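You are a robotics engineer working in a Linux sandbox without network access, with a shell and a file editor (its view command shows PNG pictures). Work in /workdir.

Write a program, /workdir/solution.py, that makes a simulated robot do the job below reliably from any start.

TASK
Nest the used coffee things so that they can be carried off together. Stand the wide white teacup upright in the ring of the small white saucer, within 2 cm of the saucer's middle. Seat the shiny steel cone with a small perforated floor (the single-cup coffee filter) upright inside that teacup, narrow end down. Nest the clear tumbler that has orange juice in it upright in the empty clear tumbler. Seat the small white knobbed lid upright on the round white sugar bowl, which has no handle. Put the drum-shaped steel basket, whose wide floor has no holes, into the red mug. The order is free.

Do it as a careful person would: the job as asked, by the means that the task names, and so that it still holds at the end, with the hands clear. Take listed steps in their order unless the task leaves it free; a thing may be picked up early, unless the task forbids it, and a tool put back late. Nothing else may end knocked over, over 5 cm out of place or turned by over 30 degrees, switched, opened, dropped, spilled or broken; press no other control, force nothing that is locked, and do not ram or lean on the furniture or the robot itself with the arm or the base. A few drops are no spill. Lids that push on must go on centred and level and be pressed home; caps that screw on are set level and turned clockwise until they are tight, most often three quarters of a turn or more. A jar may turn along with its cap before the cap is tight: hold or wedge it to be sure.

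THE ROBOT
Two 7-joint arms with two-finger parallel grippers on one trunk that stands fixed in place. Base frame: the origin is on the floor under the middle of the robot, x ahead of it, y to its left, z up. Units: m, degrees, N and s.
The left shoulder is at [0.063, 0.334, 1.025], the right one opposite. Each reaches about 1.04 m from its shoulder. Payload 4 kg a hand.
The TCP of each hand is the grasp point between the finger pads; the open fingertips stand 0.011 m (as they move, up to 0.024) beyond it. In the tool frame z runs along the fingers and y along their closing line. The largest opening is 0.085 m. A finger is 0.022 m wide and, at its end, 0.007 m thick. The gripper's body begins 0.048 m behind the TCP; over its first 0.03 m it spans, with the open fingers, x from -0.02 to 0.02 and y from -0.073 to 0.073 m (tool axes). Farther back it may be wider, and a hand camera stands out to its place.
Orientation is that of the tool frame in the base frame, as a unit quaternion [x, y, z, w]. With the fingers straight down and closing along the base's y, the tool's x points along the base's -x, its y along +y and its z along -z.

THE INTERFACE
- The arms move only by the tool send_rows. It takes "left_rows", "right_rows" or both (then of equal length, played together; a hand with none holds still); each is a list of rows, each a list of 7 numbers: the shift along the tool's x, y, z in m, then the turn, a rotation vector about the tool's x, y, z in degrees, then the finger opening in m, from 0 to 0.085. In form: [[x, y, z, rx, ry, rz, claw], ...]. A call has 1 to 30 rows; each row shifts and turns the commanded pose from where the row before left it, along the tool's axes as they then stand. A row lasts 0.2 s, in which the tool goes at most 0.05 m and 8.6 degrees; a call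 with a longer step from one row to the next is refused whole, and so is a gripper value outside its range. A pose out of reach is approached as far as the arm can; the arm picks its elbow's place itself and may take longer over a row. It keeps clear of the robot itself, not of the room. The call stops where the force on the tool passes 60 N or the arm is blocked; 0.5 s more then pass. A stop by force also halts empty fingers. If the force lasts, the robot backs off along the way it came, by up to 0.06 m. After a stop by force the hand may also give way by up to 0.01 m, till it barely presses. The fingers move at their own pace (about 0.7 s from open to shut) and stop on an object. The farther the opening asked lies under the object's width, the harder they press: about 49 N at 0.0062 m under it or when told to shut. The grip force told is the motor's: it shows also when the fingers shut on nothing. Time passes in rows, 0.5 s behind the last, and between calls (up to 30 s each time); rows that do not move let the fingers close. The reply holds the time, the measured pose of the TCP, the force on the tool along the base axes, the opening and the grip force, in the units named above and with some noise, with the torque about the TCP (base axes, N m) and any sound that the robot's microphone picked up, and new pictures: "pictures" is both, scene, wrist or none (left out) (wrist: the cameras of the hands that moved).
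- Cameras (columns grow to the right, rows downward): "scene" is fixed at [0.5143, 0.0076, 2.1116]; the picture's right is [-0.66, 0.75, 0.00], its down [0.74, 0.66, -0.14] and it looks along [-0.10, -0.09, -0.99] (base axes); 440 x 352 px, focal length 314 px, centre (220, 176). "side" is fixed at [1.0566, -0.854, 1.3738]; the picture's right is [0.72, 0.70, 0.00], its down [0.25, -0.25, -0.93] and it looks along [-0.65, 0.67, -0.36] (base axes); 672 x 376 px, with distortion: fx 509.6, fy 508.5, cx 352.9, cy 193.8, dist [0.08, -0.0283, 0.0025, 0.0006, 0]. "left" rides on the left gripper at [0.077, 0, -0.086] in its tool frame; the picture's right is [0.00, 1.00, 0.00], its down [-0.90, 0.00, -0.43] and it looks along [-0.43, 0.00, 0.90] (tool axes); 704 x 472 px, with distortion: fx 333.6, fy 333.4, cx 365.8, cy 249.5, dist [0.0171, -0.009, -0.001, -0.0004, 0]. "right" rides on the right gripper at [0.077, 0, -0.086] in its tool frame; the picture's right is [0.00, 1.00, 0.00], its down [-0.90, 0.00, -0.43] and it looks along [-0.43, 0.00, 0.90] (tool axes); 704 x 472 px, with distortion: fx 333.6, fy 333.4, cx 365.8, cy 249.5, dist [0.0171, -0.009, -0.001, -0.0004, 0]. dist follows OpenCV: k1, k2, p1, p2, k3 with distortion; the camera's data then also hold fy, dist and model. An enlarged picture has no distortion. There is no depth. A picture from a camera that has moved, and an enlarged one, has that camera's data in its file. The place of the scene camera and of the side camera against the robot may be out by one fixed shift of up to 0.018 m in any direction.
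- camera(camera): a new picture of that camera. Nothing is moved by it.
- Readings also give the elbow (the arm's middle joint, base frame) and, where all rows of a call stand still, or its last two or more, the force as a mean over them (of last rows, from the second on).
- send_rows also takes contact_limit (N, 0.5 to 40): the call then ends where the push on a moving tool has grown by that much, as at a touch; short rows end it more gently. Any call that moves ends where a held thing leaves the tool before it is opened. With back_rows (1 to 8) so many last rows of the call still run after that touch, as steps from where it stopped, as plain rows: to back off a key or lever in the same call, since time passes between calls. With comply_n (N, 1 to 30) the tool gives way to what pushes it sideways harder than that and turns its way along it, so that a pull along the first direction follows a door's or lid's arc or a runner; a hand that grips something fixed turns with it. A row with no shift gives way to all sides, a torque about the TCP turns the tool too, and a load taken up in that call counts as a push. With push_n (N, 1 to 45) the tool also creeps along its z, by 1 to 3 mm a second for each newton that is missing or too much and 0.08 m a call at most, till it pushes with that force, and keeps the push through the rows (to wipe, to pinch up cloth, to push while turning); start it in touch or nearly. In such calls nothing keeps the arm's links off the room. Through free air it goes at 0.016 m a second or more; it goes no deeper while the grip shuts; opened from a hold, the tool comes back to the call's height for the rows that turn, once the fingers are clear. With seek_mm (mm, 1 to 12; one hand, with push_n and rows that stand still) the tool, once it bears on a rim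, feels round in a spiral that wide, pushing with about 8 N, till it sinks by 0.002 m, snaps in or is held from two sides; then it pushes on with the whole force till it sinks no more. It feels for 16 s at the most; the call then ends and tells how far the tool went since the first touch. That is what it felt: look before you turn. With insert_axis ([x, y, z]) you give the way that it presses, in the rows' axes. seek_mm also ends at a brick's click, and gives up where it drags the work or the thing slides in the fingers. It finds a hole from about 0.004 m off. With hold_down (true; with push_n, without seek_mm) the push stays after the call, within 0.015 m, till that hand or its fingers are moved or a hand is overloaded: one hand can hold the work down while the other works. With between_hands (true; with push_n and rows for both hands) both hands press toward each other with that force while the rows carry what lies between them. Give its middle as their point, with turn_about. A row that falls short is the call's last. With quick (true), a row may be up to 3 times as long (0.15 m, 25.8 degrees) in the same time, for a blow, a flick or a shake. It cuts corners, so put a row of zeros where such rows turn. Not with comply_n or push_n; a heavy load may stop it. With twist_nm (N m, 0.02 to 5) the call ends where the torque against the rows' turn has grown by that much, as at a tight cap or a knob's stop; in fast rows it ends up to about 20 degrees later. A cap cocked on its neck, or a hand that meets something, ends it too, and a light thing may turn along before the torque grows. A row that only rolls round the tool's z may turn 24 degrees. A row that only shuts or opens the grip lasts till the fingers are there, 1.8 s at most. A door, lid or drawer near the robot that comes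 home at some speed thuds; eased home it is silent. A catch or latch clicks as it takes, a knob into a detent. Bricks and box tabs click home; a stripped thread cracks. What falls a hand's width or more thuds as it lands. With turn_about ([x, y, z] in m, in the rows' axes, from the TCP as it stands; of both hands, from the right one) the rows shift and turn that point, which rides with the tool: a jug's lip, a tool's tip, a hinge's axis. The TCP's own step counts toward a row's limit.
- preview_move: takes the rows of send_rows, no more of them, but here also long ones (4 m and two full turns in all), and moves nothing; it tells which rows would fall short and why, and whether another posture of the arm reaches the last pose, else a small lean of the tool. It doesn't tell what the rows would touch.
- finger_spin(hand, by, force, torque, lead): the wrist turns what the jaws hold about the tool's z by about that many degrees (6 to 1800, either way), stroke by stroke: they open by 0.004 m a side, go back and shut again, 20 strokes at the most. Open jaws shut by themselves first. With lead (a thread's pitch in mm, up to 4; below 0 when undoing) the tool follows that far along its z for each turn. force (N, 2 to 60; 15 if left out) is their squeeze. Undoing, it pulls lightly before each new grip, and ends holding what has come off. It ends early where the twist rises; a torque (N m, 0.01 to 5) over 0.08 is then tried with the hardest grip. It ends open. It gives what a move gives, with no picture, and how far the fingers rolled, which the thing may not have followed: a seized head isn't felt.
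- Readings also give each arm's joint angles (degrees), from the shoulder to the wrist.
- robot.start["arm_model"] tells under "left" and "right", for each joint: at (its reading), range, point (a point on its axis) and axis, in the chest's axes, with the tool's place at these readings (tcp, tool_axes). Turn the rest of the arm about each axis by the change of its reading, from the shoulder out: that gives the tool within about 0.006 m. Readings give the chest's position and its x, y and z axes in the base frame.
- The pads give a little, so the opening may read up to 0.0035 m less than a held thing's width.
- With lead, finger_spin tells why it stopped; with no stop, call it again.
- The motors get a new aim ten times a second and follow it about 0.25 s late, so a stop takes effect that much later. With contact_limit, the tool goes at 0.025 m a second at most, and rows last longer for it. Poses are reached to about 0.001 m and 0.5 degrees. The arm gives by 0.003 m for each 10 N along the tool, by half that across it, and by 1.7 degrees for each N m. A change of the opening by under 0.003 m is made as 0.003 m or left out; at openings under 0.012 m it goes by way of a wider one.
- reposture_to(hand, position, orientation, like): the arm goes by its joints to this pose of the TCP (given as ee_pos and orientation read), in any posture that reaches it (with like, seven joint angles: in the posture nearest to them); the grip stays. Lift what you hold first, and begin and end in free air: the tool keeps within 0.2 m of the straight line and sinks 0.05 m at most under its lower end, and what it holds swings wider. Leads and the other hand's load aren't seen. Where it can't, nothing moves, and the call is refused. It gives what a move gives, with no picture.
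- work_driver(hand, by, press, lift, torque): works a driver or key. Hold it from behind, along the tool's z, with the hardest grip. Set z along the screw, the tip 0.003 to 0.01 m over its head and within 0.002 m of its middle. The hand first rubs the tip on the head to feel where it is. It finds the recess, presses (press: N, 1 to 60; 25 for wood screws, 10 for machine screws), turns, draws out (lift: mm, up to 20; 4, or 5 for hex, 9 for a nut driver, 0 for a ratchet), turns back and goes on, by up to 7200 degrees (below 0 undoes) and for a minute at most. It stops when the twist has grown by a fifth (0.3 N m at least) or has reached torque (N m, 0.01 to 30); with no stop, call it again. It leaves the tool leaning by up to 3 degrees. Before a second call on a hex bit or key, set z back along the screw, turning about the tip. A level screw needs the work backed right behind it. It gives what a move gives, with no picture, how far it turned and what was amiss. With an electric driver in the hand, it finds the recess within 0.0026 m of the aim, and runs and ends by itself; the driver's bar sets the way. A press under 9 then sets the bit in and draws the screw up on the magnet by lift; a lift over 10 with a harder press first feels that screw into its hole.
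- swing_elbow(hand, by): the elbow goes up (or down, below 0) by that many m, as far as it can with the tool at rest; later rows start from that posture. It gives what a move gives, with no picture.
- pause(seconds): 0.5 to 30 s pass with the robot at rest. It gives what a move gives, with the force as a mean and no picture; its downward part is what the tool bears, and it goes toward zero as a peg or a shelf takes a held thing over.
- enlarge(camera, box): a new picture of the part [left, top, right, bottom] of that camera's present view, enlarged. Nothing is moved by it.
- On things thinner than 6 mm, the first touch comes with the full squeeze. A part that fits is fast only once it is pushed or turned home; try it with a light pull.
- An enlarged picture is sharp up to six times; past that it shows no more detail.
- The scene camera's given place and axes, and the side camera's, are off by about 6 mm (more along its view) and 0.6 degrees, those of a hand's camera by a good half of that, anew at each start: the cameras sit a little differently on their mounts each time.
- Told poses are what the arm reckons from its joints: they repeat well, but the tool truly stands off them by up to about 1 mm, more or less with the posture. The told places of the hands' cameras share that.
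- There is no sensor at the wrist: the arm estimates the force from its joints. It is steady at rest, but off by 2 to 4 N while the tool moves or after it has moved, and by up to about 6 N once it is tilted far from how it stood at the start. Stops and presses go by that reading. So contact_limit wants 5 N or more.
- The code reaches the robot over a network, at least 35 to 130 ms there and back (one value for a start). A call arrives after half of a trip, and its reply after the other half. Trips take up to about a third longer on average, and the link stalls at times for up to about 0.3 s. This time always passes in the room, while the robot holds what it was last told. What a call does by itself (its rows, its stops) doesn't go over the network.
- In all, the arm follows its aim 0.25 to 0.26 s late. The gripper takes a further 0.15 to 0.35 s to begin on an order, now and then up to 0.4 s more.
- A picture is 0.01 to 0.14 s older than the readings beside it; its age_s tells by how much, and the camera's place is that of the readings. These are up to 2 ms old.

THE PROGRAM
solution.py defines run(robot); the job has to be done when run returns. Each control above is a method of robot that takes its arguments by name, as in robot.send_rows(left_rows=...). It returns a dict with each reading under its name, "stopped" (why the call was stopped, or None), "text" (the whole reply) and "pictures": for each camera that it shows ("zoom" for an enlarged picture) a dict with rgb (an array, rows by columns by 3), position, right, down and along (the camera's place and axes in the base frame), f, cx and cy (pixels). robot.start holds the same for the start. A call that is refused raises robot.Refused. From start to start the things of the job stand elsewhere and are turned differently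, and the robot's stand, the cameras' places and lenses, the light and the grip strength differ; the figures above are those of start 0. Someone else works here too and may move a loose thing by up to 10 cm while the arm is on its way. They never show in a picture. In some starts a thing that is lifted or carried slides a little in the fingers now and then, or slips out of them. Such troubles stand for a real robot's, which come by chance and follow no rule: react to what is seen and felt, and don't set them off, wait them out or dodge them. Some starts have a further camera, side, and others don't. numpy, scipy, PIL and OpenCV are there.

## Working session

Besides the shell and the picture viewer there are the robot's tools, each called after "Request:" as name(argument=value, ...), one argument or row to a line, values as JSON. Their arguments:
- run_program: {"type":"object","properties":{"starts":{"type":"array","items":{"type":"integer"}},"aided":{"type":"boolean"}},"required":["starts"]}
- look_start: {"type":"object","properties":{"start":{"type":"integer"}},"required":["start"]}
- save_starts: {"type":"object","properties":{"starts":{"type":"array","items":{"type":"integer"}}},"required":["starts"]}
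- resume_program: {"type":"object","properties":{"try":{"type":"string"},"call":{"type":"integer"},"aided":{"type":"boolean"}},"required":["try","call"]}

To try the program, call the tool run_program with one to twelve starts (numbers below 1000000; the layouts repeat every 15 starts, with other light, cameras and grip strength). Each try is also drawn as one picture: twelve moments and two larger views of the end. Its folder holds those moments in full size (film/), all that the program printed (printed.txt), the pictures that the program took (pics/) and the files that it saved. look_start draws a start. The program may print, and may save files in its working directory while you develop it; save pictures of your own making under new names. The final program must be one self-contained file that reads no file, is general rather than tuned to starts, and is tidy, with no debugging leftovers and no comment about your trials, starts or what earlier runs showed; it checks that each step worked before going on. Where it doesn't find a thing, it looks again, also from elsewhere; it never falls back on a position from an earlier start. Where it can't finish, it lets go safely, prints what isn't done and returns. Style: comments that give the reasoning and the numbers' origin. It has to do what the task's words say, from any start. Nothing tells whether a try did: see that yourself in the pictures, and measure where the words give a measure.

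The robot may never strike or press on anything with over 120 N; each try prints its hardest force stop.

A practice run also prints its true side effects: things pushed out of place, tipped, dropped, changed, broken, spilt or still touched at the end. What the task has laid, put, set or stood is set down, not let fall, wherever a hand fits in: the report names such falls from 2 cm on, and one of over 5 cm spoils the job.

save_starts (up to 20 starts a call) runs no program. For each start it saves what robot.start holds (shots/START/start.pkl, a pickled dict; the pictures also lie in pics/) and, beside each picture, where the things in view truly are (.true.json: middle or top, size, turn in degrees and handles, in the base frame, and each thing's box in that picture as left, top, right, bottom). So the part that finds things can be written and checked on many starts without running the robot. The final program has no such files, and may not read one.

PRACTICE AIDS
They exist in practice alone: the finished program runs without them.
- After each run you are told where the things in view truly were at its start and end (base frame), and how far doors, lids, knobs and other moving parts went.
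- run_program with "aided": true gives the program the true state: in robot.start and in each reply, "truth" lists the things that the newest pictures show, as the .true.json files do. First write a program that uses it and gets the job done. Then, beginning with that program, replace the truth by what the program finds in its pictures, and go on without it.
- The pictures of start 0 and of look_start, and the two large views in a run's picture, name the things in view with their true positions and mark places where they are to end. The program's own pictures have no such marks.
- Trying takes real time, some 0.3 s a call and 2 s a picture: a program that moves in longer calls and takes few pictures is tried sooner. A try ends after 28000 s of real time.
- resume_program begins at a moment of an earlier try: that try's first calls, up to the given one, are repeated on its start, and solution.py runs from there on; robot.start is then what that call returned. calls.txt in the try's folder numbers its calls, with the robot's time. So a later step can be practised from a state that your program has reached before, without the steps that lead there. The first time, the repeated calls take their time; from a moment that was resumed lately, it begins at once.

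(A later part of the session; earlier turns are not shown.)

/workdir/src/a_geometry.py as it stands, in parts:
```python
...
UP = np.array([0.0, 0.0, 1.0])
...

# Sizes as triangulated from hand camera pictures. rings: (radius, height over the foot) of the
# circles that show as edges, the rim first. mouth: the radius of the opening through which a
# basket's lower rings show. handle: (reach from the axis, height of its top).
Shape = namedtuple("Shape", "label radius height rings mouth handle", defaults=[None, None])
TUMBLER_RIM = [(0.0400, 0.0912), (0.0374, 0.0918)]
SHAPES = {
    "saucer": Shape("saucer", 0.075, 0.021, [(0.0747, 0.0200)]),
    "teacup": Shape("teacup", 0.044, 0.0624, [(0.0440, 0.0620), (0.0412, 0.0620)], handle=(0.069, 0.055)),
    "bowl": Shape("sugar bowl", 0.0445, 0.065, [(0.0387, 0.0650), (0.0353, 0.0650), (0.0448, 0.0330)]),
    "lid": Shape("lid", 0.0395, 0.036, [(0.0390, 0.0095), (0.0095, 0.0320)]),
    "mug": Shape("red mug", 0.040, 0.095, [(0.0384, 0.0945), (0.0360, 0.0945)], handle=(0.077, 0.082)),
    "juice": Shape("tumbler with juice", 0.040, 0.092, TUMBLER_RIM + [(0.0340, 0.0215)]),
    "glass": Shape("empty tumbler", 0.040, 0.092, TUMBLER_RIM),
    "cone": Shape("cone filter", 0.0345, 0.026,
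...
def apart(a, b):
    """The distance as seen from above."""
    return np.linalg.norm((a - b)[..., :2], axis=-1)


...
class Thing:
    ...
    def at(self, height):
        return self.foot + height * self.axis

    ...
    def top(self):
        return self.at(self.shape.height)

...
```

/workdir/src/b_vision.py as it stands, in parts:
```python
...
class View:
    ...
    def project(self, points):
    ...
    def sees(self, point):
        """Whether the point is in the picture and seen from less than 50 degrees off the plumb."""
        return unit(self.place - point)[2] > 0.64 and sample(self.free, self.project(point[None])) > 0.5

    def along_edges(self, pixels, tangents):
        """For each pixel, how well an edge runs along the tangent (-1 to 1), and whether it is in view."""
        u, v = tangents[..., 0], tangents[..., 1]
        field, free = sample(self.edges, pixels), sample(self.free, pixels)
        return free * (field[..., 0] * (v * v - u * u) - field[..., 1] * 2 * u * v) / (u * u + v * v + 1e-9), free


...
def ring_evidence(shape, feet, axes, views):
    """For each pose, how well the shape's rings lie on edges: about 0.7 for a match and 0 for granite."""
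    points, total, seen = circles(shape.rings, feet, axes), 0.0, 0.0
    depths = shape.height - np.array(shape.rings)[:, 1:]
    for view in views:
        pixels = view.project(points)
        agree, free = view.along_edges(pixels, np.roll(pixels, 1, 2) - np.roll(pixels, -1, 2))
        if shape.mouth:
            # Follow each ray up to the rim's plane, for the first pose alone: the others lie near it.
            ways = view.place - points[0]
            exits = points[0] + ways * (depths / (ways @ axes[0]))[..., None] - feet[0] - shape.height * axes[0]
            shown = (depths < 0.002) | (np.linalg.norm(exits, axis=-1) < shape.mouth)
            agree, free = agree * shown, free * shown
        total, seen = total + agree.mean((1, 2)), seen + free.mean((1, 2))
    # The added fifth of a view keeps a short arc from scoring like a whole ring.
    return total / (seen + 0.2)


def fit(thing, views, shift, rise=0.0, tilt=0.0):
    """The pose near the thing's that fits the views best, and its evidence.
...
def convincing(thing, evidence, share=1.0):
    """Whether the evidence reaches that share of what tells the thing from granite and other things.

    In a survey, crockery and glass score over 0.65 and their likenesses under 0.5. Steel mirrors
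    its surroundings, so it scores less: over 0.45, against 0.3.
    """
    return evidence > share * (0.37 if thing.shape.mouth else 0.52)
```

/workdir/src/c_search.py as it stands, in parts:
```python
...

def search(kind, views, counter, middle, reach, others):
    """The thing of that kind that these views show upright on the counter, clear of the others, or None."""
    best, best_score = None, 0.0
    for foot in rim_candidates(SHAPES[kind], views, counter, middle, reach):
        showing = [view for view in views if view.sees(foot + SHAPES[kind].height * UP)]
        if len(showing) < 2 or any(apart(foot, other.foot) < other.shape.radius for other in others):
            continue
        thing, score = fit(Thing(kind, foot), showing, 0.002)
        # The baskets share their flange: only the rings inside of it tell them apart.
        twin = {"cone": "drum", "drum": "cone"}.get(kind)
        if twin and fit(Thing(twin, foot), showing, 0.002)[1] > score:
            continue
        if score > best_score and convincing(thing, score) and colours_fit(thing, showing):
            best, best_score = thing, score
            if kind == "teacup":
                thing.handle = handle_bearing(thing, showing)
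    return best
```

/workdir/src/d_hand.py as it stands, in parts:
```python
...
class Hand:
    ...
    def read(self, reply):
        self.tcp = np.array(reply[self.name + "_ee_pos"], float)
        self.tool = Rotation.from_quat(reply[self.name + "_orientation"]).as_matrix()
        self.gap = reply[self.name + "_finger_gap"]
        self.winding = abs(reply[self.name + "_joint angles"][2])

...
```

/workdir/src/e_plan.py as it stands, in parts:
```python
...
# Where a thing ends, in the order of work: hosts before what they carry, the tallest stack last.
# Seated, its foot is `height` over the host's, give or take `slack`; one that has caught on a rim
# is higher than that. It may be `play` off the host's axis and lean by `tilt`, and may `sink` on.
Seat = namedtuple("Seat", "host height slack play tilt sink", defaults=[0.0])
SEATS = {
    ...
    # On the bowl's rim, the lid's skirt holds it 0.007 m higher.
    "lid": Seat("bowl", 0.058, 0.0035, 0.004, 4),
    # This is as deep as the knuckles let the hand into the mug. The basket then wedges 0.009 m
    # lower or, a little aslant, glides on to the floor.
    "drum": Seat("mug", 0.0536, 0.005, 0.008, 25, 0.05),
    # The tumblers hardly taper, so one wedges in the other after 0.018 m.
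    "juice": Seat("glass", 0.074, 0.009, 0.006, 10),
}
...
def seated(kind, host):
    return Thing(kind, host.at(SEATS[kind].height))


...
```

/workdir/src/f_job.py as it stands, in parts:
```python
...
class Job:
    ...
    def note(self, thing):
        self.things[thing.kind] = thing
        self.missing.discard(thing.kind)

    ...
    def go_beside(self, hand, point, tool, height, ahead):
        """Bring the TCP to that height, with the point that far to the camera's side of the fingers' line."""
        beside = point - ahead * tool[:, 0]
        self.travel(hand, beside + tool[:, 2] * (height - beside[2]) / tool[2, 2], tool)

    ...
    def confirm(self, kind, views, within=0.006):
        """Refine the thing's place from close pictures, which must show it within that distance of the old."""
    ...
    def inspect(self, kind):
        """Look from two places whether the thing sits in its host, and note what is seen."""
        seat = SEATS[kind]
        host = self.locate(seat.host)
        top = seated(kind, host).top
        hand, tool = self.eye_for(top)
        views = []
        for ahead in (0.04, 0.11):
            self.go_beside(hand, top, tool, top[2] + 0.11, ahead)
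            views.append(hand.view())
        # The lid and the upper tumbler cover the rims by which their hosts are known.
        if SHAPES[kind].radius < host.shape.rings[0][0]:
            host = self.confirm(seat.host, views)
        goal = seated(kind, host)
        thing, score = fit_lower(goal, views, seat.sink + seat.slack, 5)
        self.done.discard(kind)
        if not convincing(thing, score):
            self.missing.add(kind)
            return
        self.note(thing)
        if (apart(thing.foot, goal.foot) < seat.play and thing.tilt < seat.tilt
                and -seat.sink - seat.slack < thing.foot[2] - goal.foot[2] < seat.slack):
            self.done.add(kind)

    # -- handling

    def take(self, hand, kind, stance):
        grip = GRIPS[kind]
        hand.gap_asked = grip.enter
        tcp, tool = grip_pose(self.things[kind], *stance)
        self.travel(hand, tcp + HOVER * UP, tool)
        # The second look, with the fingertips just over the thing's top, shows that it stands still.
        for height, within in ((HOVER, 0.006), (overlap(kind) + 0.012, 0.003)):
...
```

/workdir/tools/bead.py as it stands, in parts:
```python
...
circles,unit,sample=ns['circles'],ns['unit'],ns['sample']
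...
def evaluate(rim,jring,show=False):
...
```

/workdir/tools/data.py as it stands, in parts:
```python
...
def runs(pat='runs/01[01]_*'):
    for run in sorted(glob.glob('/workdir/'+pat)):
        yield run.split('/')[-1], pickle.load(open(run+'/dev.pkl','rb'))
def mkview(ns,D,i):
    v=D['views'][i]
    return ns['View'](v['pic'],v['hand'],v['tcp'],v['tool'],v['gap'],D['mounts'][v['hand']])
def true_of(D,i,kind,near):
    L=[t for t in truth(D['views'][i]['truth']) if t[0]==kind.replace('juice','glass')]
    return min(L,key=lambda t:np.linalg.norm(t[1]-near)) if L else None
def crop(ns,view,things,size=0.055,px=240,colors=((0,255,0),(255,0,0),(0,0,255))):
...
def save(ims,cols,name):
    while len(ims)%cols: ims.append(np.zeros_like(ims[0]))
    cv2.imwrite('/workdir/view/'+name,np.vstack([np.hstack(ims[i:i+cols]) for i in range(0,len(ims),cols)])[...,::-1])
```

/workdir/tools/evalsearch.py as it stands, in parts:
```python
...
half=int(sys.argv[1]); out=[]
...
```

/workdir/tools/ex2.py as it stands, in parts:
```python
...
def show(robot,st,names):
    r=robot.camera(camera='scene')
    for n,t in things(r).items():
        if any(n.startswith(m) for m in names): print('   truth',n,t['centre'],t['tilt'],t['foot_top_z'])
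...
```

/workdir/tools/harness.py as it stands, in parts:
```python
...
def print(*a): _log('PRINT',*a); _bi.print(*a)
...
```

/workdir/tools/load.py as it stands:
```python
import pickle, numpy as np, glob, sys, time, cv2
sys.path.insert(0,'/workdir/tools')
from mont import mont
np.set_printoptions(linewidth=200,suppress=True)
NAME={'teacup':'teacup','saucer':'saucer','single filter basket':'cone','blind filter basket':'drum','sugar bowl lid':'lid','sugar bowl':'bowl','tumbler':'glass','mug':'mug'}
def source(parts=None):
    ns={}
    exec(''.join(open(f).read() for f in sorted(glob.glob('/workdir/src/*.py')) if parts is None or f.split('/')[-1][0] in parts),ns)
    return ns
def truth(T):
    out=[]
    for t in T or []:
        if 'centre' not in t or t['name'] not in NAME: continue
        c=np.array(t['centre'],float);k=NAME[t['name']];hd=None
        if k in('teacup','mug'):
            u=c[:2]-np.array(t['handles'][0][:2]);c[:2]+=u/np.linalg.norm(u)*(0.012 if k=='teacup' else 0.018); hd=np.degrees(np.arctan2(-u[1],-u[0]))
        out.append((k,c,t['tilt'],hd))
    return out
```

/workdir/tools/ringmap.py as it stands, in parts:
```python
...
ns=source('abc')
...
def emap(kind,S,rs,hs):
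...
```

View /workdir/view/j.png

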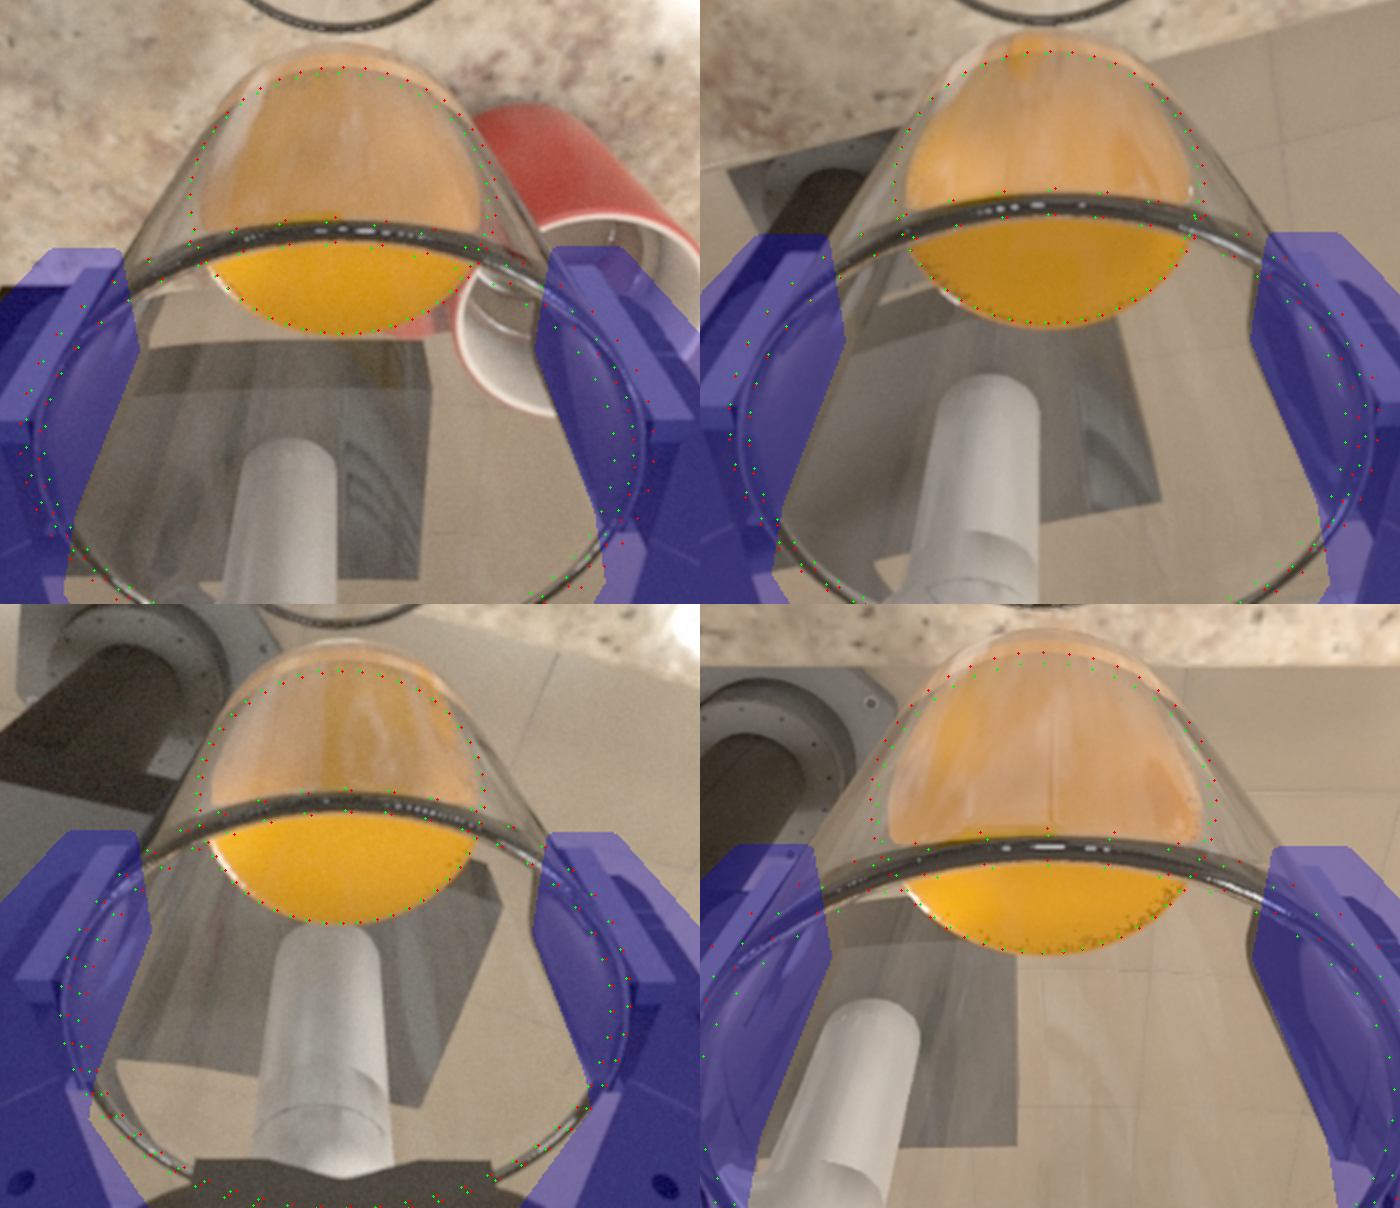

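```bash
cd /workdir; cat tools/ringmap.py | head -50
```

```text
import sys; sys.path.insert(0,'/workdir/tools')
from data import *
ns=source('abc')
H={k:s.height for k,s in ns['SHAPES'].items()}
def samples(kind,who=('still_there','check_load')):
    for name,D in runs():
        for f in D['fits']:
            if f['kind']!=kind or f['who'] not in who: continue
            i=f['views'][0]; t=true_of(D,i,kind,f['foot']+[0,0,H[kind]/2])
            if t is None or t[2]>1 or np.linalg.norm(t[1][:2]-f['foot'][:2])>0.012: continue
            yield name,D,i,f,t
def emap(kind,S,rs,hs):
    tot=np.zeros((2,len(hs),len(rs)));n=np.zeros_like(tot)
    for v,foot in S:
        rings=[(r,h) for h in hs for r in rs]
        P=ns['circles'](rings,foot[None],np.array([[0,0,1.]]))[0]
        px=v.project(P); a,fr=v.along_edges(px,np.roll(px,1,1)-np.roll(px,-1,1))
        near=((P-foot)[...,:2]@ns['unit']((v.place-foot)[:2]))>0
        for j,m in enumerate((near,~near)):
            tot[j]+=(a*m).sum(1).reshape(len(hs),-1); n[j]+=(fr*m).sum(1).reshape(len(hs),-1)
    return tot/(n+10)
if __name__=='__main__':
    ims=[]
    for kind in sys.argv[1:]:
        S=[]
        for name,D,i,f,t in samples(kind):
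            foot=t[1]-[0,0,H[kind]/2]
            if f['who']=='still_there': foot[2]=0.91
            S.append((mkview(ns,D,i),foot))
            if len(S)>=45: break
        R=ns['SHAPES'][kind].radius; st=0.00025 if H[kind]<0.04 else 0.0005
        rs=np.arange(max(0.004,R-0.032 if H[kind]<0.04 else R-0.02),R+0.004,st); hs=np.arange(-0.002,H[kind]+0.004,st)
        E=emap(kind,S,rs,hs); print(kind,len(S))
        from scipy import ndimage
        for j,nm in enumerate(('near','far','both')):
            e=E[j] if j<2 else E.mean(0)
            pk=np.argwhere((e==ndimage.maximum_filter(e,7))&(e>0.25)); pk=sorted(pk,key=lambda p:-e[tuple(p)])[:8]
            print('  ',nm,' '.join(f"({rs[b]*1000:.1f},{hs[a]*1000:.1f}):{e[a,b]:.2f}" for a,b in pk))
            im=cv2.applyColorMap(np.clip(e[::-1]*300+30,0,255).astype(np.uint8),cv2.COLORMAP_INFERNO)[...,::-1]
            ims.append(cv2.resize(im,(320,280),interpolation=cv2.INTER_NEAREST))
    save(ims,3,'emap.png')
```

```bash
cd /workdir; cat > /tmp/b.py <<'E'
import sys; sys.path.insert(0,'/workdir/tools')
from ringmap import *
from scipy import ndimage
# all views that show the juice tumbler standing on the counter or upright in the hand, foot refined by the rim alone
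S={'hover':[],'hand':[],'survey':[]}
ns['SHAPES']['rim']=ns['SHAPES']['glass']
for name,D in runs('runs/01[134]_*'):
    fs=[f for f in D['fits'] if f['kind']=='juice' and f['who'] in('still_there','confirm','check_load')]
    for f in fs:
        i=f['views'][0]; t=true_of(D,i,'juice',f['foot']+[0,0,0.046])
        if t is None or t[2]>0 or np.linalg.norm(t[1]-f['foot']-[0,0,0.046])>0.006: continue
        S['hand' if f['who']=='check_load' else 'hover'].append((mkview(ns,D,i),t[1]-[0,0,0.046]))
    if fs and len(S['survey'])<60:
        foot=np.r_[fs[0]['foot0'][:2],0.91]
        for i in range(9,16):
            v=mkview(ns,D,i)
            if v.sees(foot+[0,0,0.09]): S['survey'].append((v,foot))
ims=[]
rs=np.arange(0.022,0.044,0.00025); hs=np.arange(-0.002,0.045,0.0005)
for k,L in S.items():
    E=emap('juice',L[:60],rs,hs); print(k,len(L))
    for j,nm in enumerate(('near','far','both')):
        e=E[j] if j<2 else E.mean(0)
        pk=np.argwhere((e==ndimage.maximum_filter(e,7))&(e>0.2)); pk=sorted(pk,key=lambda p:-e[tuple(p)])[:6]
        print('  ',nm,' '.join(f"({rs[b]*1000:.1f},{hs[a]*1000:.1f}):{e[a,b]:.2f}" for a,b in pk))
        im=cv2.applyColorMap(np.clip(e[::-1]*300+30,0,255).astype(np.uint8),cv2.COLORMAP_INFERNO)[...,::-1]
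        ims.append(cv2.resize(im,(264,282),interpolation=cv2.INTER_NEAREST))
save(ims,3,'emap.png')
E
time python /tmp/b.py
```

```text
hover 54
   near (34.8,1.0):0.61 (33.5,11.0):0.54 (34.0,14.5):0.54 (30.0,44.5):0.43 (32.5,31.5):0.42 (31.5,39.0):0.40
   far (32.0,25.5):1.00
   both (34.8,19.5):0.73 (32.0,25.5):0.70 (36.5,28.5):0.21
hand 42
   near (34.8,2.0):0.57 (33.3,14.5):0.56 (35.5,12.0):0.50 (34.8,37.0):0.24
   far (32.3,25.0):0.74
   both (35.0,21.0):0.56 (33.3,23.5):0.53 (36.5,18.5):0.46 (35.0,3.0):0.27 (35.5,9.0):0.26 (36.5,27.0):0.21
survey 62
   near (36.3,13.0):0.74 (35.5,6.0):0.67 (36.8,24.5):0.47 (30.5,44.5):0.44 (32.0,18.5):0.40
   far (32.0,24.0):0.90
   both (36.0,13.0):0.72 (32.5,23.0):0.64 (34.3,19.0):0.63
real	0m13.196s
user	0m10.656s
sys	0m2.530s
```

View /workdir/view/emap.png

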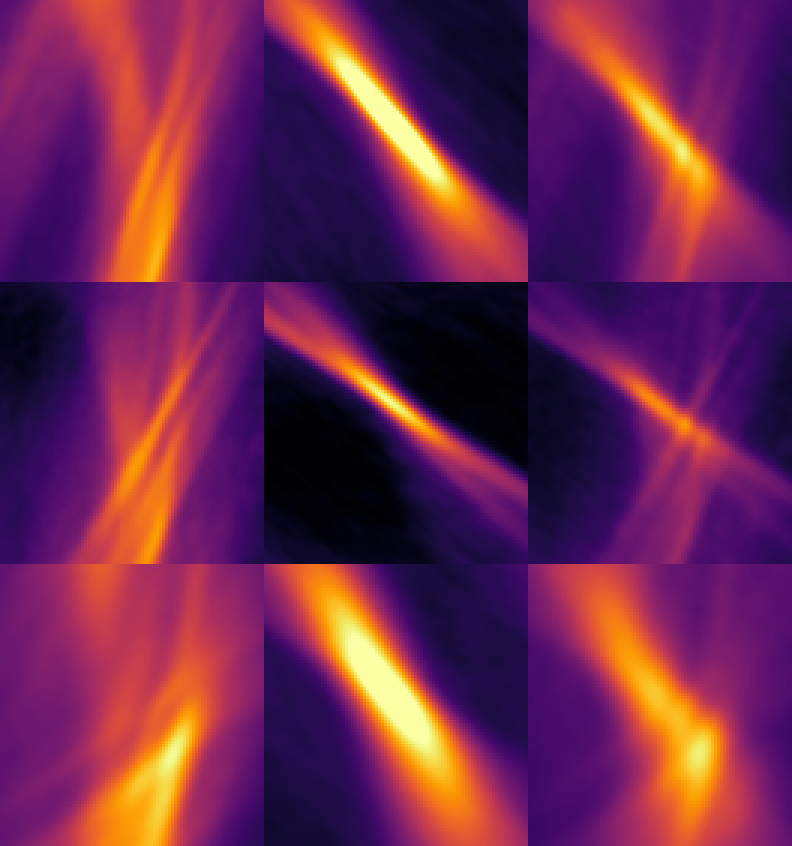

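```bash
cd /workdir; cat > /tmp/c.py <<'E'
import sys; sys.path.insert(0,'/workdir/tools')
from bead import *
flat=[(0.0400,0.0912),(0.0374,0.0918)]
J=[(0.0321,0.0253)]; F=[(0.0348,0.0015)]
def bd(R,h,b): return [(R,h,b),(R,h,-b)]
def pad(L): return [tuple(r)+(0,)*(3-len(r)) for r in L]
for nm,rim,j in(('flat J',flat,J),('flat JF',flat,J+F),('bead J',bd(0.0388,0.0909,0.0011),J),('bead JF',bd(0.0388,0.0909,0.0011),J+F),('bead2 J',bd(0.0388,0.0914,0.0011),J),('bead2 JF',bd(0.0388,0.0914,0.0011),J+F)):
    print(nm); evaluate(rim,j)
E
time python /tmp/c.py
```

```text
flat J
   confirm<juice      12 mean [-0.38 -0.46 -0.16 -0.38 -0.46  0.    0.69] sd [0.24 0.44 0.48 0.24 0.44 0.   0.05]
   check_load<juice   24 mean [ 0.92 -0.32  0.92  0.9  -0.26  0.71  0.48] sd [1.46 0.46 1.78 1.85 0.69 0.42 0.03]
   confirm<glass      9 mean [ 0.23 -0.5  -0.35  0.23 -0.5   0.    0.65] sd [0.56 0.63 0.52 0.56 0.63 0.   0.03]
flat JF
   confirm<juice      12 mean [-0.31 -0.45 -0.16 -0.31 -0.45  0.    0.58] sd [0.26 0.43 0.48 0.26 0.43 0.   0.05]
   check_load<juice   24 mean [ 0.12 -0.32  0.04 -0.05 -0.08  0.65  0.39] sd [0.36 0.45 0.67 0.47 0.54 0.46 0.03]
   confirm<glass      9 mean [ 0.23 -0.5  -0.35  0.23 -0.5   0.    0.65] sd [0.56 0.63 0.52 0.56 0.63 0.   0.03]
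bead J
   confirm<juice      12 mean [-0.45 -0.49 -0.16 -0.45 -0.49  0.    0.65] sd [0.23 0.45 0.48 0.23 0.45 0.   0.06]
   check_load<juice   24 mean [ 2.51 -0.3   3.07  3.07 -0.26  0.92  0.45] sd [2.43 0.47 2.9  2.88 0.64 0.5  0.04]
   confirm<glass      9 mean [ 0.2  -0.17 -0.35  0.2  -0.17  0.    0.67] sd [0.49 0.64 0.52 0.49 0.64 0.   0.03]
bead JF
   confirm<juice      12 mean [-0.39 -0.48 -0.16 -0.39 -0.48  0.    0.55] sd [0.24 0.46 0.48 0.24 0.46 0.   0.05]
   check_load<juice   24 mean [-0.12 -0.37 -0.09 -0.09 -0.15  0.62  0.37] sd [0.6  0.51 0.94 0.65 0.57 0.43 0.02]
   confirm<glass      9 mean [ 0.2  -0.17 -0.35  0.2  -0.17  0.    0.67] sd [0.49 0.64 0.52 0.49 0.64 0.   0.03]
bead2 J
   confirm<juice      12 mean [-0.32 -0.52 -0.16 -0.32 -0.52  0.    0.66] sd [0.3  0.48 0.48 0.3  0.48 0.   0.05]
   check_load<juice   24 mean [ 2.04 -0.25  2.41  2.35 -0.19  0.68  0.46] sd [2.18 0.47 2.68 2.6  0.6  0.46 0.04]
   confirm<glass      9 mean [ 0.28 -0.31 -0.35  0.28 -0.31  0.    0.62] sd [0.42 0.79 0.52 0.42 0.79 0.   0.06]
bead2 JF
   confirm<juice      12 mean [-0.24 -0.48 -0.16 -0.24 -0.48  0.    0.56] sd [0.28 0.49 0.48 0.28 0.49 0.   0.05]
   check_load<juice   24 mean [-0.09 -0.34 -0.25 -0.19 -0.13  0.59  0.37] sd [0.55 0.52 0.85 0.64 0.58 0.39 0.02]
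   confirm<glass      9 mean [ 0.28 -0.31 -0.35  0.28 -0.31  0.    0.62] sd [0.42 0.79 0.52 0.42 0.79 0.   0.06]
real	0m37.989s
user	0m36.142s
sys	0m3.198s
```

```bash
cd /workdir; cat > /tmp/d.py <<'E'
import sys; sys.path.insert(0,'/workdir/tools')
import bead
from bead import *
def ring_evidence(shape, feet, axes, views):
    R=np.array([tuple(r)+(0,)*(3-len(r)) for r in shape.rings])
    points, total, seen = circles(R[:,:2], feet, axes), 0.0, 0.0
    spokes=points[0]-points[0].mean(1,keepdims=True)
    for view in views:
        ways=view.place-points[0]
        pixels = view.project(points)
        agree, free = view.along_edges(pixels, np.roll(pixels, 1, 2) - np.roll(pixels, -1, 2))
        shown=R[:,2:]*(ways*spokes).sum(-1)>=0
        total, seen = total + (agree*shown).mean((1, 2)), seen + (free*shown).mean((1, 2))
    return total / (seen + 0.2)
ns['ring_evidence']=ring_evidence
flat=[(0.0400,0.0912),(0.0374,0.0918)]
for nm,j in(('Jfar Fnear',[(0.0321,0.0253,-1),(0.0348,0.0015,1)]),('Jall Fnear',[(0.0321,0.0253,0),(0.0348,0.0015,1)]),('Jfar',[(0.0321,0.0253,-1)]),('Jfar Fall',[(0.0321,0.0253,-1),(0.0348,0.0015,0)])):
    print(nm); evaluate(flat,j)
E
time python /tmp/d.py
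```

```text
Jfar Fnear
   confirm<juice      12 mean [-0.32 -0.45 -0.16 -0.32 -0.45  0.    0.69] sd [0.26 0.43 0.48 0.26 0.43 0.   0.05]
   check_load<juice   24 mean [ 0.12 -0.38  0.05 -0.05 -0.19  0.61  0.5 ] sd [0.36 0.33 0.66 0.43 0.52 0.46 0.03]
   confirm<glass      9 mean [ 0.23 -0.5  -0.35  0.23 -0.5   0.    0.65] sd [0.56 0.63 0.52 0.56 0.63 0.   0.03]
Jall Fnear
   confirm<juice      12 mean [-0.3  -0.46 -0.16 -0.3  -0.46  0.    0.65] sd [0.26 0.43 0.48 0.26 0.43 0.   0.05]
   check_load<juice   24 mean [ 0.16 -0.39  0.1  -0.01 -0.21  0.66  0.46] sd [0.36 0.36 0.66 0.45 0.54 0.49 0.03]
   confirm<glass      9 mean [ 0.23 -0.5  -0.35  0.23 -0.5   0.    0.65] sd [0.56 0.63 0.52 0.56 0.63 0.   0.03]
Jfar
   confirm<juice      12 mean [-0.39 -0.45 -0.16 -0.39 -0.45  0.    0.73] sd [0.23 0.42 0.48 0.23 0.42 0.   0.06]
   check_load<juice   24 mean [ 0.62 -0.38  0.47  0.6  -0.28  0.66  0.52] sd [0.69 0.49 0.91 0.83 0.73 0.36 0.03]
   confirm<glass      9 mean [ 0.23 -0.5  -0.35  0.23 -0.5   0.    0.65] sd [0.56 0.63 0.52 0.56 0.63 0.   0.03]
Jfar Fall
   confirm<juice      12 mean [-0.31 -0.44 -0.16 -0.31 -0.44  0.    0.6 ] sd [0.26 0.42 0.48 0.26 0.42 0.   0.06]
   check_load<juice   24 mean [ 0.16 -0.23  0.11 -0.02 -0.1   0.63  0.41] sd [0.38 0.47 0.72 0.43 0.57 0.46 0.02]
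   confirm<glass      9 mean [ 0.23 -0.5  -0.35  0.23 -0.5   0.    0.65] sd [0.56 0.63 0.52 0.56 0.63 0.   0.03]
real	0m26.143s
user	0m25.182s
sys	0m1.972s
```

```bash
cd /workdir; cat > /tmp/e.py <<'E'
import sys; sys.path.insert(0,'/workdir/tools')
from data import *
ns=source()
ims=[]
for name,D in runs('runs/014_*'):
    e=[f for f in D['fits'] if f['kind']=='mug' and f['up']=='put'][0]
    g=[f for f in D['fits'] if f['kind']=='mug' and f['up']=='inspect'][0]
    for f,i in((e,e['views'][0]),(g,g['views'][0]),(g,g['views'][1])):
        v=mkview(ns,D,i); ims.append(crop(ns,v,[ns['Thing']('mug',f['foot']+[0,0,0.02])],size=0.05,px=220,colors=[None]))
save(ims,6,'drum.png')
E
python /tmp/e.py
```

```text
(no output)
```

View /workdir/view/drum.png

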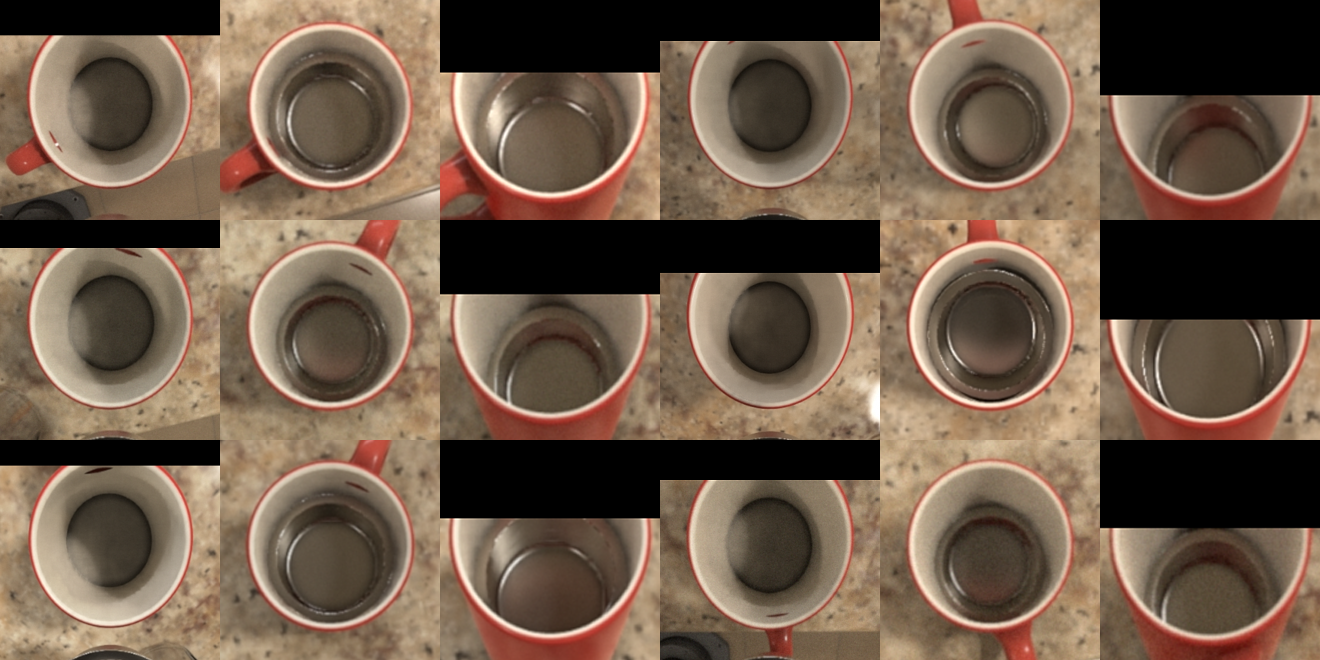

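```bash
cd /workdir; cat > /tmp/f.py <<'E'
import sys; sys.path.insert(0,'/workdir/tools')
from data import *
ns=source()
circles,sample=ns['circles'],ns['sample']
def measures(v,foot):
    # rings on the wall, from just under the rim to above the floor
    out=[]
    for rings in ([(r,0.0945) for r in np.arange(0.004,0.033,0.0005)],[(0.031,h) for h in np.arange(0.02,0.08,0.002)]):
        P=circles(rings,foot[None],ns['UP'][None])[0]
        px=v.project(P); a,fr=v.along_edges(px,np.roll(px,1,1)-np.roll(px,-1,1))
        ways=v.place-P; ex=P+ways*((foot[2]+0.0945-P[...,2])/ways[...,2])[...,None]
        m=(np.linalg.norm((ex-foot)[...,:2],axis=-1)<0.033)*fr
        out.append((a*m).sum()/m.sum())
        g=sample(v.log,px).mean(-1)
        out.append((g*m).sum()/m.sum()-np.percentile(sample(v.log,v.project(circles([(0.035,0.088)],foot[None],ns['UP'][None])[0])).mean(-1),60))
    return out
E_,F_=[],[]
for name,D in runs('runs/01[0134]_*'):
    for i,vv in enumerate(D['views']):
        T=truth(vv['truth']); m=[t for t in T if t[0]=='mug']; d=[t for t in T if t[0]=='drum']
        if not m or i<16: continue
        foot=np.r_[m[0][1][:2],0.91]
        place=np.array(vv['pic']['position'])
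        if np.linalg.norm((place-foot)[:2])>0.045 or place[2]>1.3: continue
        inside=d and np.linalg.norm((d[0][1]-foot)[:2])<0.01
        if inside and vv['carried']: continue
        v=mkview(ns,D,i); (F_ if inside else E_).append(measures(v,foot)+[d[0][1][2] if inside else 0,np.linalg.norm((place-foot)[:2]),place[2]])
for L in(E_,F_):
    L=np.array(L); print(len(L)); print(np.percentile(L,[0,5,25,50,75,95,100],axis=0).round(3))
E
python /tmp/f.py
```

```text
26
[[ 0.113 -0.722  0.323 -0.659  0.     0.003  1.129]
 [ 0.115 -0.71   0.334 -0.634  0.     0.003  1.13 ]
 [ 0.15  -0.639  0.378 -0.533  0.     0.004  1.133]
 [ 0.166 -0.59   0.402 -0.491  0.     0.005  1.135]
 [ 0.201 -0.535  0.451 -0.433  0.     0.006  1.137]
 [ 0.214 -0.511  0.477 -0.42   0.     0.006  1.141]
 [ 0.216 -0.503  0.491 -0.418  0.     0.007  1.142]]
36
[[ 0.212 -0.658  0.322 -0.689  0.935  0.003  1.142]
 [ 0.237 -0.649  0.331 -0.676  0.935  0.004  1.143]
 [ 0.256 -0.593  0.359 -0.612  0.935  0.005  1.145]
 [ 0.277 -0.551  0.429 -0.536  0.935  0.038  1.203]
 [ 0.285 -0.478  0.567 -0.497  0.965  0.04   1.22 ]
 [ 0.303 -0.413  0.624 -0.437  0.965  0.041  1.273]
 [ 0.328 -0.382  0.654 -0.422  0.965  0.044  1.294]]
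```

```bash
cd /workdir; cat > /tmp/f.py <<'E'
import sys; sys.path.insert(0,'/workdir/tools')
from data import *
ns=source()
circles,sample=ns['circles'],ns['sample']
RS=np.arange(0.020,0.048,0.0005)
def profile(v,foot):
    P=circles([(r,0.007) for r in RS],foot[None],ns['UP'][None])[0]
    px=v.project(P); a,fr=v.along_edges(px,np.roll(px,1,1)-np.roll(px,-1,1))
    g=sample(v.log,px).mean(-1)
    return a.mean(1),np.median(g,1)
E_,F_=[],[]
for name,D in runs('runs/01[0134]_*'):
    for i,vv in enumerate(D['views']):
        T=truth(vv['truth']); m=[t for t in T if t[0]=='mug']; d=[t for t in T if t[0]=='drum']
        if not m or i<16: continue
        foot=np.r_[m[0][1][:2],0.91]
        place=np.array(vv['pic']['position'])
        if np.linalg.norm((place-foot)[:2])>0.045 or place[2]>1.3: continue
        inside=d and np.linalg.norm((d[0][1]-foot)[:2])<0.01
        if inside and vv['carried']: continue
        v=mkview(ns,D,i); foot=ns['fit'](ns['Thing']('mug',foot),[v],0.002)[0].foot
        (F_ if inside else E_).append(profile(v,foot))
im=np.full((600,1200,3),255,np.uint8)
for L,col in((F_,(255,0,0)),(E_,(0,0,255))):
    for a,g in L:
        cv2.polylines(im,[np.c_[np.linspace(0,590,len(RS)),500-a*400].astype(np.int32)],False,col,1)
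        cv2.polylines(im,[np.c_[np.linspace(600,1190,len(RS)),300-(g-g[:10].mean())*300].astype(np.int32)],False,col,1)
for r in range(20,48,2):
    for o in(0,600): cv2.putText(im,str(r),(int(o+(r-20)/27.5*590),590),0,0.4,(0,0,0))
save([im],1,'emap.png')
E
python /tmp/f.py
```

```text
(no output)
```

View /workdir/view/emap.png

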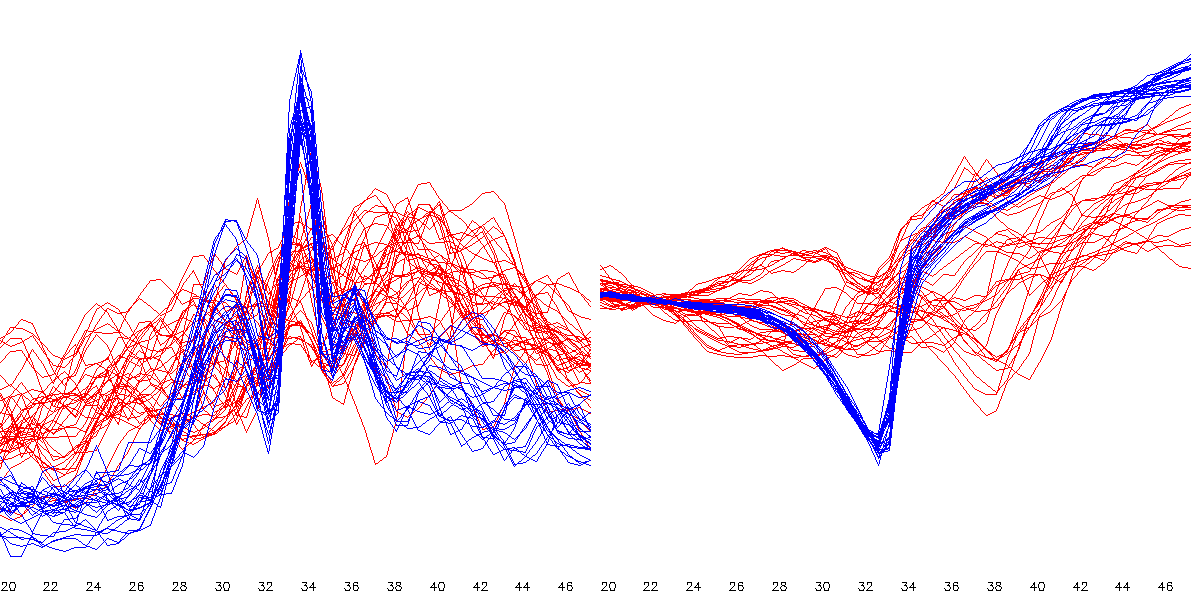

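```bash
cd /workdir; python - <<'E'
import re
def sub(p,a,b):
    s=open(p).read(); assert s.count(a)==1,(p,a,s.count(a)); open(p,'w').write(s.replace(a,b))
A,B,C,Dd,Ep,F=['src/'+n for n in('a_geometry.py','b_vision.py','c_search.py','d_hand.py','e_plan.py','f_job.py')]
sub(A,'''# Sizes as triangulated from hand camera pictures. rings: (radius, height over the foot) of the
# circles that show as edges, the rim first. mouth: the radius of the opening through which a
# basket's lower rings show. handle: (reach from the axis, height of its top).
Shape = namedtuple("Shape", "label radius height rings mouth handle", defaults=[None, None])
''','''# Sizes as triangulated from hand camera pictures. rings: (radius, height over the foot) of the
# circles that show as edges, the rim first. halves: for each ring, 1 if only its near half shows
# and -1 if only its far half. mouth: the radius of the opening through which a basket's lower
# rings show. handle: (reach from the axis, height of its top).
Shape = namedtuple("Shape", "label radius height rings halves mouth handle", defaults=[[0], None, None])
''')
sub(A,'''0.040, 0.092, TUMBLER_RIM + [(0.0340, 0.0215)]),''','''0.040, 0.092,
                   TUMBLER_RIM + [(0.0321, 0.0253), (0.0348, 0.0015)], halves=[0, 0, -1, 1]),''')
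sub(B,'''    depths = shape.height - np.array(shape.rings)[:, 1:]
    for view in views:
        pixels = view.project(points)
        agree, free = view.along_edges(pixels, np.roll(pixels, 1, 2) - np.roll(pixels, -1, 2))
        if shape.mouth:
            # Follow each ray up to the rim's plane, for the first pose alone: the others lie near it.
            ways = view.place - points[0]
            exits = points[0] + ways * (depths / (ways @ axes[0]))[..., None] - feet[0] - shape.height * axes[0]
            shown = (depths < 0.002) | (np.linalg.norm(exits, axis=-1) < shape.mouth)
            agree, free = agree * shown, free * shown
        total, seen = total + agree.mean((1, 2)), seen + free.mean((1, 2))
''','''    for view in views:
        pixels = view.project(points)
        agree, free = view.along_edges(pixels, np.roll(pixels, 1, 2) - np.roll(pixels, -1, 2))
        # What the thing hides of itself is worked out for the first pose alone: the others lie near it.
        shown = showing(shape, points[0], axes[0], view.place)
        total, seen = total + (agree * shown).mean((1, 2)), seen + (free * shown).mean((1, 2))
''')
sub(B,'''def ring_evidence(''','''def showing(shape, points, axis, eye):
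    """Which points of its rings the thing leaves in sight of the eye."""
    spokes, ways = points - points.mean(1, keepdims=True), eye - points
    if shape.mouth:
        # Follow each ray up to the plane of the mouth.
        depths = shape.height - np.array(shape.rings)[:, 1:]
        exits = spokes + ways * (depths / (ways @ axis))[..., None] - depths[..., None] * axis
        return (depths < 0.002) | (np.linalg.norm(exits, axis=-1) < shape.mouth)
    return np.array(shape.halves)[:, None] * (spokes * ways).sum(-1) >= 0


def ring_evidence(''')
sub(C,'''        showing = [view for view in views if view.sees(foot + SHAPES[kind].height * UP)]
        if len(showing) < 2 or''','''        near = [view for view in views if view.sees(foot + SHAPES[kind].height * UP)]
        if len(near) < 2 or''')
s=open(C).read().replace('showing','near'); open(C,'w').write(s)
sub(C,'''def search(kind''','''def floor_is_bare(mug, view):
    """Whether a view from above shows the empty mug's floor.

    Its shaded edge is then less than half as bright as the white wall beside it (a step of over
    0.7 in logarithms). With a basket over it, the step is under 0.45.
    """
    points = circles([(0.032, 0.007), (0.036, 0.007)], mug.foot[None], mug.axis[None])[0]
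    floor, wall = np.median(sample(view.log, view.project(points)).mean(-1), axis=1)
    return wall - floor > 0.55


def search(kind''')
sub(Ep,'''# Seated, its foot is `height` over the host's, give or take `slack`; one that has caught on a rim
# is higher than that. It may be `play` off the host's axis and lean by `tilt`, and may `sink` on.
Seat = namedtuple("Seat", "host height slack play tilt sink", defaults=[0.0])''','''# Seated, its foot is `height` over the host's, give or take `slack`; one that has caught on a rim
# is higher than that. It may be seen `play` off the host's axis and leaning by `tilt`.
Seat = namedtuple("Seat", "host height slack play tilt")''')
sub(Ep,'0.058, 0.0035, 0.004, 4)','0.058, 0.0035, 0.004, 3.2)')
sub(Ep,'''    # This is as deep as the knuckles let the hand into the mug. The basket then wedges 0.009 m
    # lower or, a little aslant, glides on to the floor.
    "drum": Seat("mug", 0.0536, 0.005, 0.008, 25, 0.05),''','''    # This is as deep as the knuckles let the hand into the mug. The basket then wedges 0.009 m
    # lower or, a little aslant, glides on to the floor; any way of lying in the mug will do.
    "drum": Seat("mug", 0.0536, 0.005, None, None),''')
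sub(Ep,'0.074, 0.009, 0.006, 10)','0.074, 0.009, 0.010, 10)')
s=open(F).read()
old=s[s.index("        for ahead in (0.04, 0.11):"):s.index("    # -- handling")]
new='''        for ahead in (0.01, 0.08):
            self.go_beside(hand, top, tool, top[2] + 0.11, ahead)
            views.append(hand.view())
        # The lid and the upper tumbler cover the rims by which their hosts are known.
        if SHAPES[kind].radius < host.shape.rings[0][0]:
            host = self.confirm(seat.host, views)
        goal = seated(kind, host)
        if kind == "drum":
            # Deep in the mug it shows no clear rings, but it hides the floor.
            thing = goal
            there = sits = not floor_is_bare(host, views[0])
        else:
            thing, score = fit(goal, views, 0.003, 0.003, 5)
            there = convincing(thing, score)
            sits = (there and apart(thing.foot, goal.foot) < seat.play and thing.tilt < seat.tilt
                    and thing.foot[2] - goal.foot[2] < seat.slack)
        self.done = self.done | {kind} if sits else self.done - {kind}
        if there:
            self.note(thing)
        else:
            self.missing.add(kind)

'''
open(F,'w').write(s.replace(old,new))
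E
cat > /tmp/g.py <<'E'
import sys; sys.path.insert(0,'/workdir/tools')
from data import *
ns=source()
# replay of check_load from perturbed priors
rng=np.random.default_rng(1); out={}
for name,D in runs('runs/014_*'):
    for f in D['fits']:
        if f['who']!='check_load' or f['up'] not in('put','lift') or f['err'] is None: continue
        k=f['kind']; v=mkview(ns,D,f['views'][0]); h=ns['SHAPES'][k].height/2
        true=f['foot']+f['axis']*h-f['err']; ax=ns['unit'](f['axis0']+ns['UP']*9)
        d=np.r_[rng.normal(size=2)*0.001,rng.choice([0,0.003,0.006])]
        th=ns['Thing'](k,true+d-ax*h,ax)
        r,sc=ns['fit_lower'](th,[v],ns['overlap'](k),ns['GRIPS'][k].swing)
        x=ns['unit'](np.r_[-v.axes[:2,1],0]); y=np.cross(ns['UP'],x); e=r.at(h)-true
        out.setdefault(k,[]).append([e@x*1e3,e@y*1e3,e[2]*1e3,r.tilt,f['true_tilt'],sc])
for k,L in out.items():
    L=np.array(L); print(k.ljust(8),len(L),'mean',L.mean(0).round(2),'sd',L.std(0).round(2),'max',np.abs(L).max(0).round(1),'min sc',L[:,-1].min().round(2))
E
time python /tmp/g.py; head -30 tools/evalsearch.py
```

```text
teacup   18 mean [-0.94 -1.36 -0.62  0.8   0.61  0.56] sd [0.99 1.93 1.47 0.47 0.49 0.03] max [2.9 5.6 3.7 1.9 1.  0.6] min sc 0.48
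cone     18 mean [-1.05 -0.5  -0.55  1.78  0.78  0.52] sd [0.97 0.67 1.02 0.8  0.63 0.04] max [3.6 1.4 2.4 2.9 2.  0.6] min sc 0.48
lid      18 mean [-0.11 -0.45  0.18  0.02  0.11  0.65] sd [0.51 0.71 0.81 0.02 0.31 0.06] max [1.2 1.9 2.3 0.1 1.  0.8] min sc 0.56
drum     18 mean [-0.62 -0.43 -0.55  1.25  0.83  0.55] sd [0.96 0.44 0.97 0.9  0.37 0.03] max [3.8 1.2 3.4 3.7 1.  0.6] min sc 0.5
juice    21 mean [ 0.2  -0.39  0.13  0.53  0.1   0.5 ] sd [0.35 0.34 0.77 0.44 0.29 0.03] max [1.1 1.1 2.4 1.7 1.  0.5] min sc 0.43
import sys; sys.path.insert(0,'/workdir/tools')
from data import *
from collections import defaultdict
ns=source('abc'); Thing=ns['Thing']; S=ns['SHAPES']; UP=ns['UP']
half=int(sys.argv[1]); out=[]
for n,(name,D) in enumerate(runs(sys.argv[2] if len(sys.argv)>2 else 'runs/01[01]_*')):
    if n%2!=half: continue
    V=[mkview(ns,D,i) for i in range(16)]; T=truth(D['views'][0]['truth'])
    for i in range(16): T+= [t for t in truth(D['views'][i]['truth']) if min(np.linalg.norm(t[1]-q[1]) for q in T)>0.02]
    gl=sorted([t for t in T if t[0]=='glass'],key=lambda t:t[1][1]); T=[t for t in T if t[0]!='glass']+[gl[0],('juice',)+gl[1][1:]]
    for kind in S:
        for foot in ns['rim_candidates'](S[kind],V,D['counter'],(0.55,0),(0.32,0.85)):
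            sh=[v for v in V if v.sees(foot+S[kind].height*UP)]
            if len(sh)<2: continue
            th,sc=ns['fit'](Thing(kind,foot),sh,0.002)
            t=min(T,key=lambda t:ns['apart'](t[1],th.foot)); d=ns['apart'](t[1],th.foot)
            out.append((name[-2:],kind,t[0] if d<0.05 else 'none',d,sc,bool(ns['colours_fit'](th,sh)),th.foot))
pickle.dump(out,open(f'/tmp/es{half}.pkl','wb'))
real	0m44.737s
user	0m42.397s
sys	0m2.841s
```

```bash
cd /workdir; cat tools/essum.py | head -20; (python tools/evalsearch.py 0 'runs/01[14]_*' & python tools/evalsearch.py 1 'runs/01[14]_*'; wait); python tools/essum.py
```

```text
import pickle,numpy as np
O=pickle.load(open('/tmp/es0.pkl','rb'))+pickle.load(open('/tmp/es1.pkl','rb'))
for k in dict.fromkeys(o[1] for o in O):
    t=[o for o in O if o[1]==k and o[2]==k and o[3]<0.004]; f=sorted([o for o in O if o[1]==k and not(o[2]==k and o[3]<0.004) and o[5]],key=lambda o:-o[4])
    best={}
    for o in f: best.setdefault(o[2],o)
    print(f"{k:7s} n={len({o[0] for o in t})} true {min(o[4] for o in t):.2f}-{max(o[4] for o in t):.2f} col {all(o[5] for o in t)} err {max(o[3] for o in t)*1000:.1f} | false",' '.join(f"{o[2]}({o[3]*1000:.0f}):{o[4]:.2f}" for o in list(best.values())[:5]))
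saucer  n=12 true 0.99-1.14 col True err 2.0 | false none(354):0.33 bowl(32):0.29 teacup(42):0.28
teacup  n=12 true 0.80-0.93 col True err 2.3 | false bowl(9):0.49 none(335):0.44 glass(4):0.44 mug(18):0.29
bowl    n=12 true 0.76-0.87 col True err 1.8 | false teacup(2):0.45 glass(9):0.28 none(334):0.27
lid     n=12 true 0.72-0.88 col True err 1.5 | false bowl(18):0.29 drum(14):0.27 none(391):0.23 teacup(8):0.23 mug(24):0.21
mug     n=12 true 0.88-1.01 col True err 1.3 | false 
juice   n=12 true 0.72-0.82 col True err 1.7 | false 
glass   n=12 true 0.71-0.91 col True err 1.2 | false teacup(9):0.49 none(313):0.41 bowl(10):0.40
cone    n=12 true 0.48-0.66 col True err 1.8 | false drum(2):0.41 teacup(5):0.28 bowl(12):0.22 none(269):0.20
drum    n=12 true 0.51-0.64 col True err 2.6 | false cone(2):0.44 teacup(4):0.28 bowl(15):0.24 none(270):0.23
```

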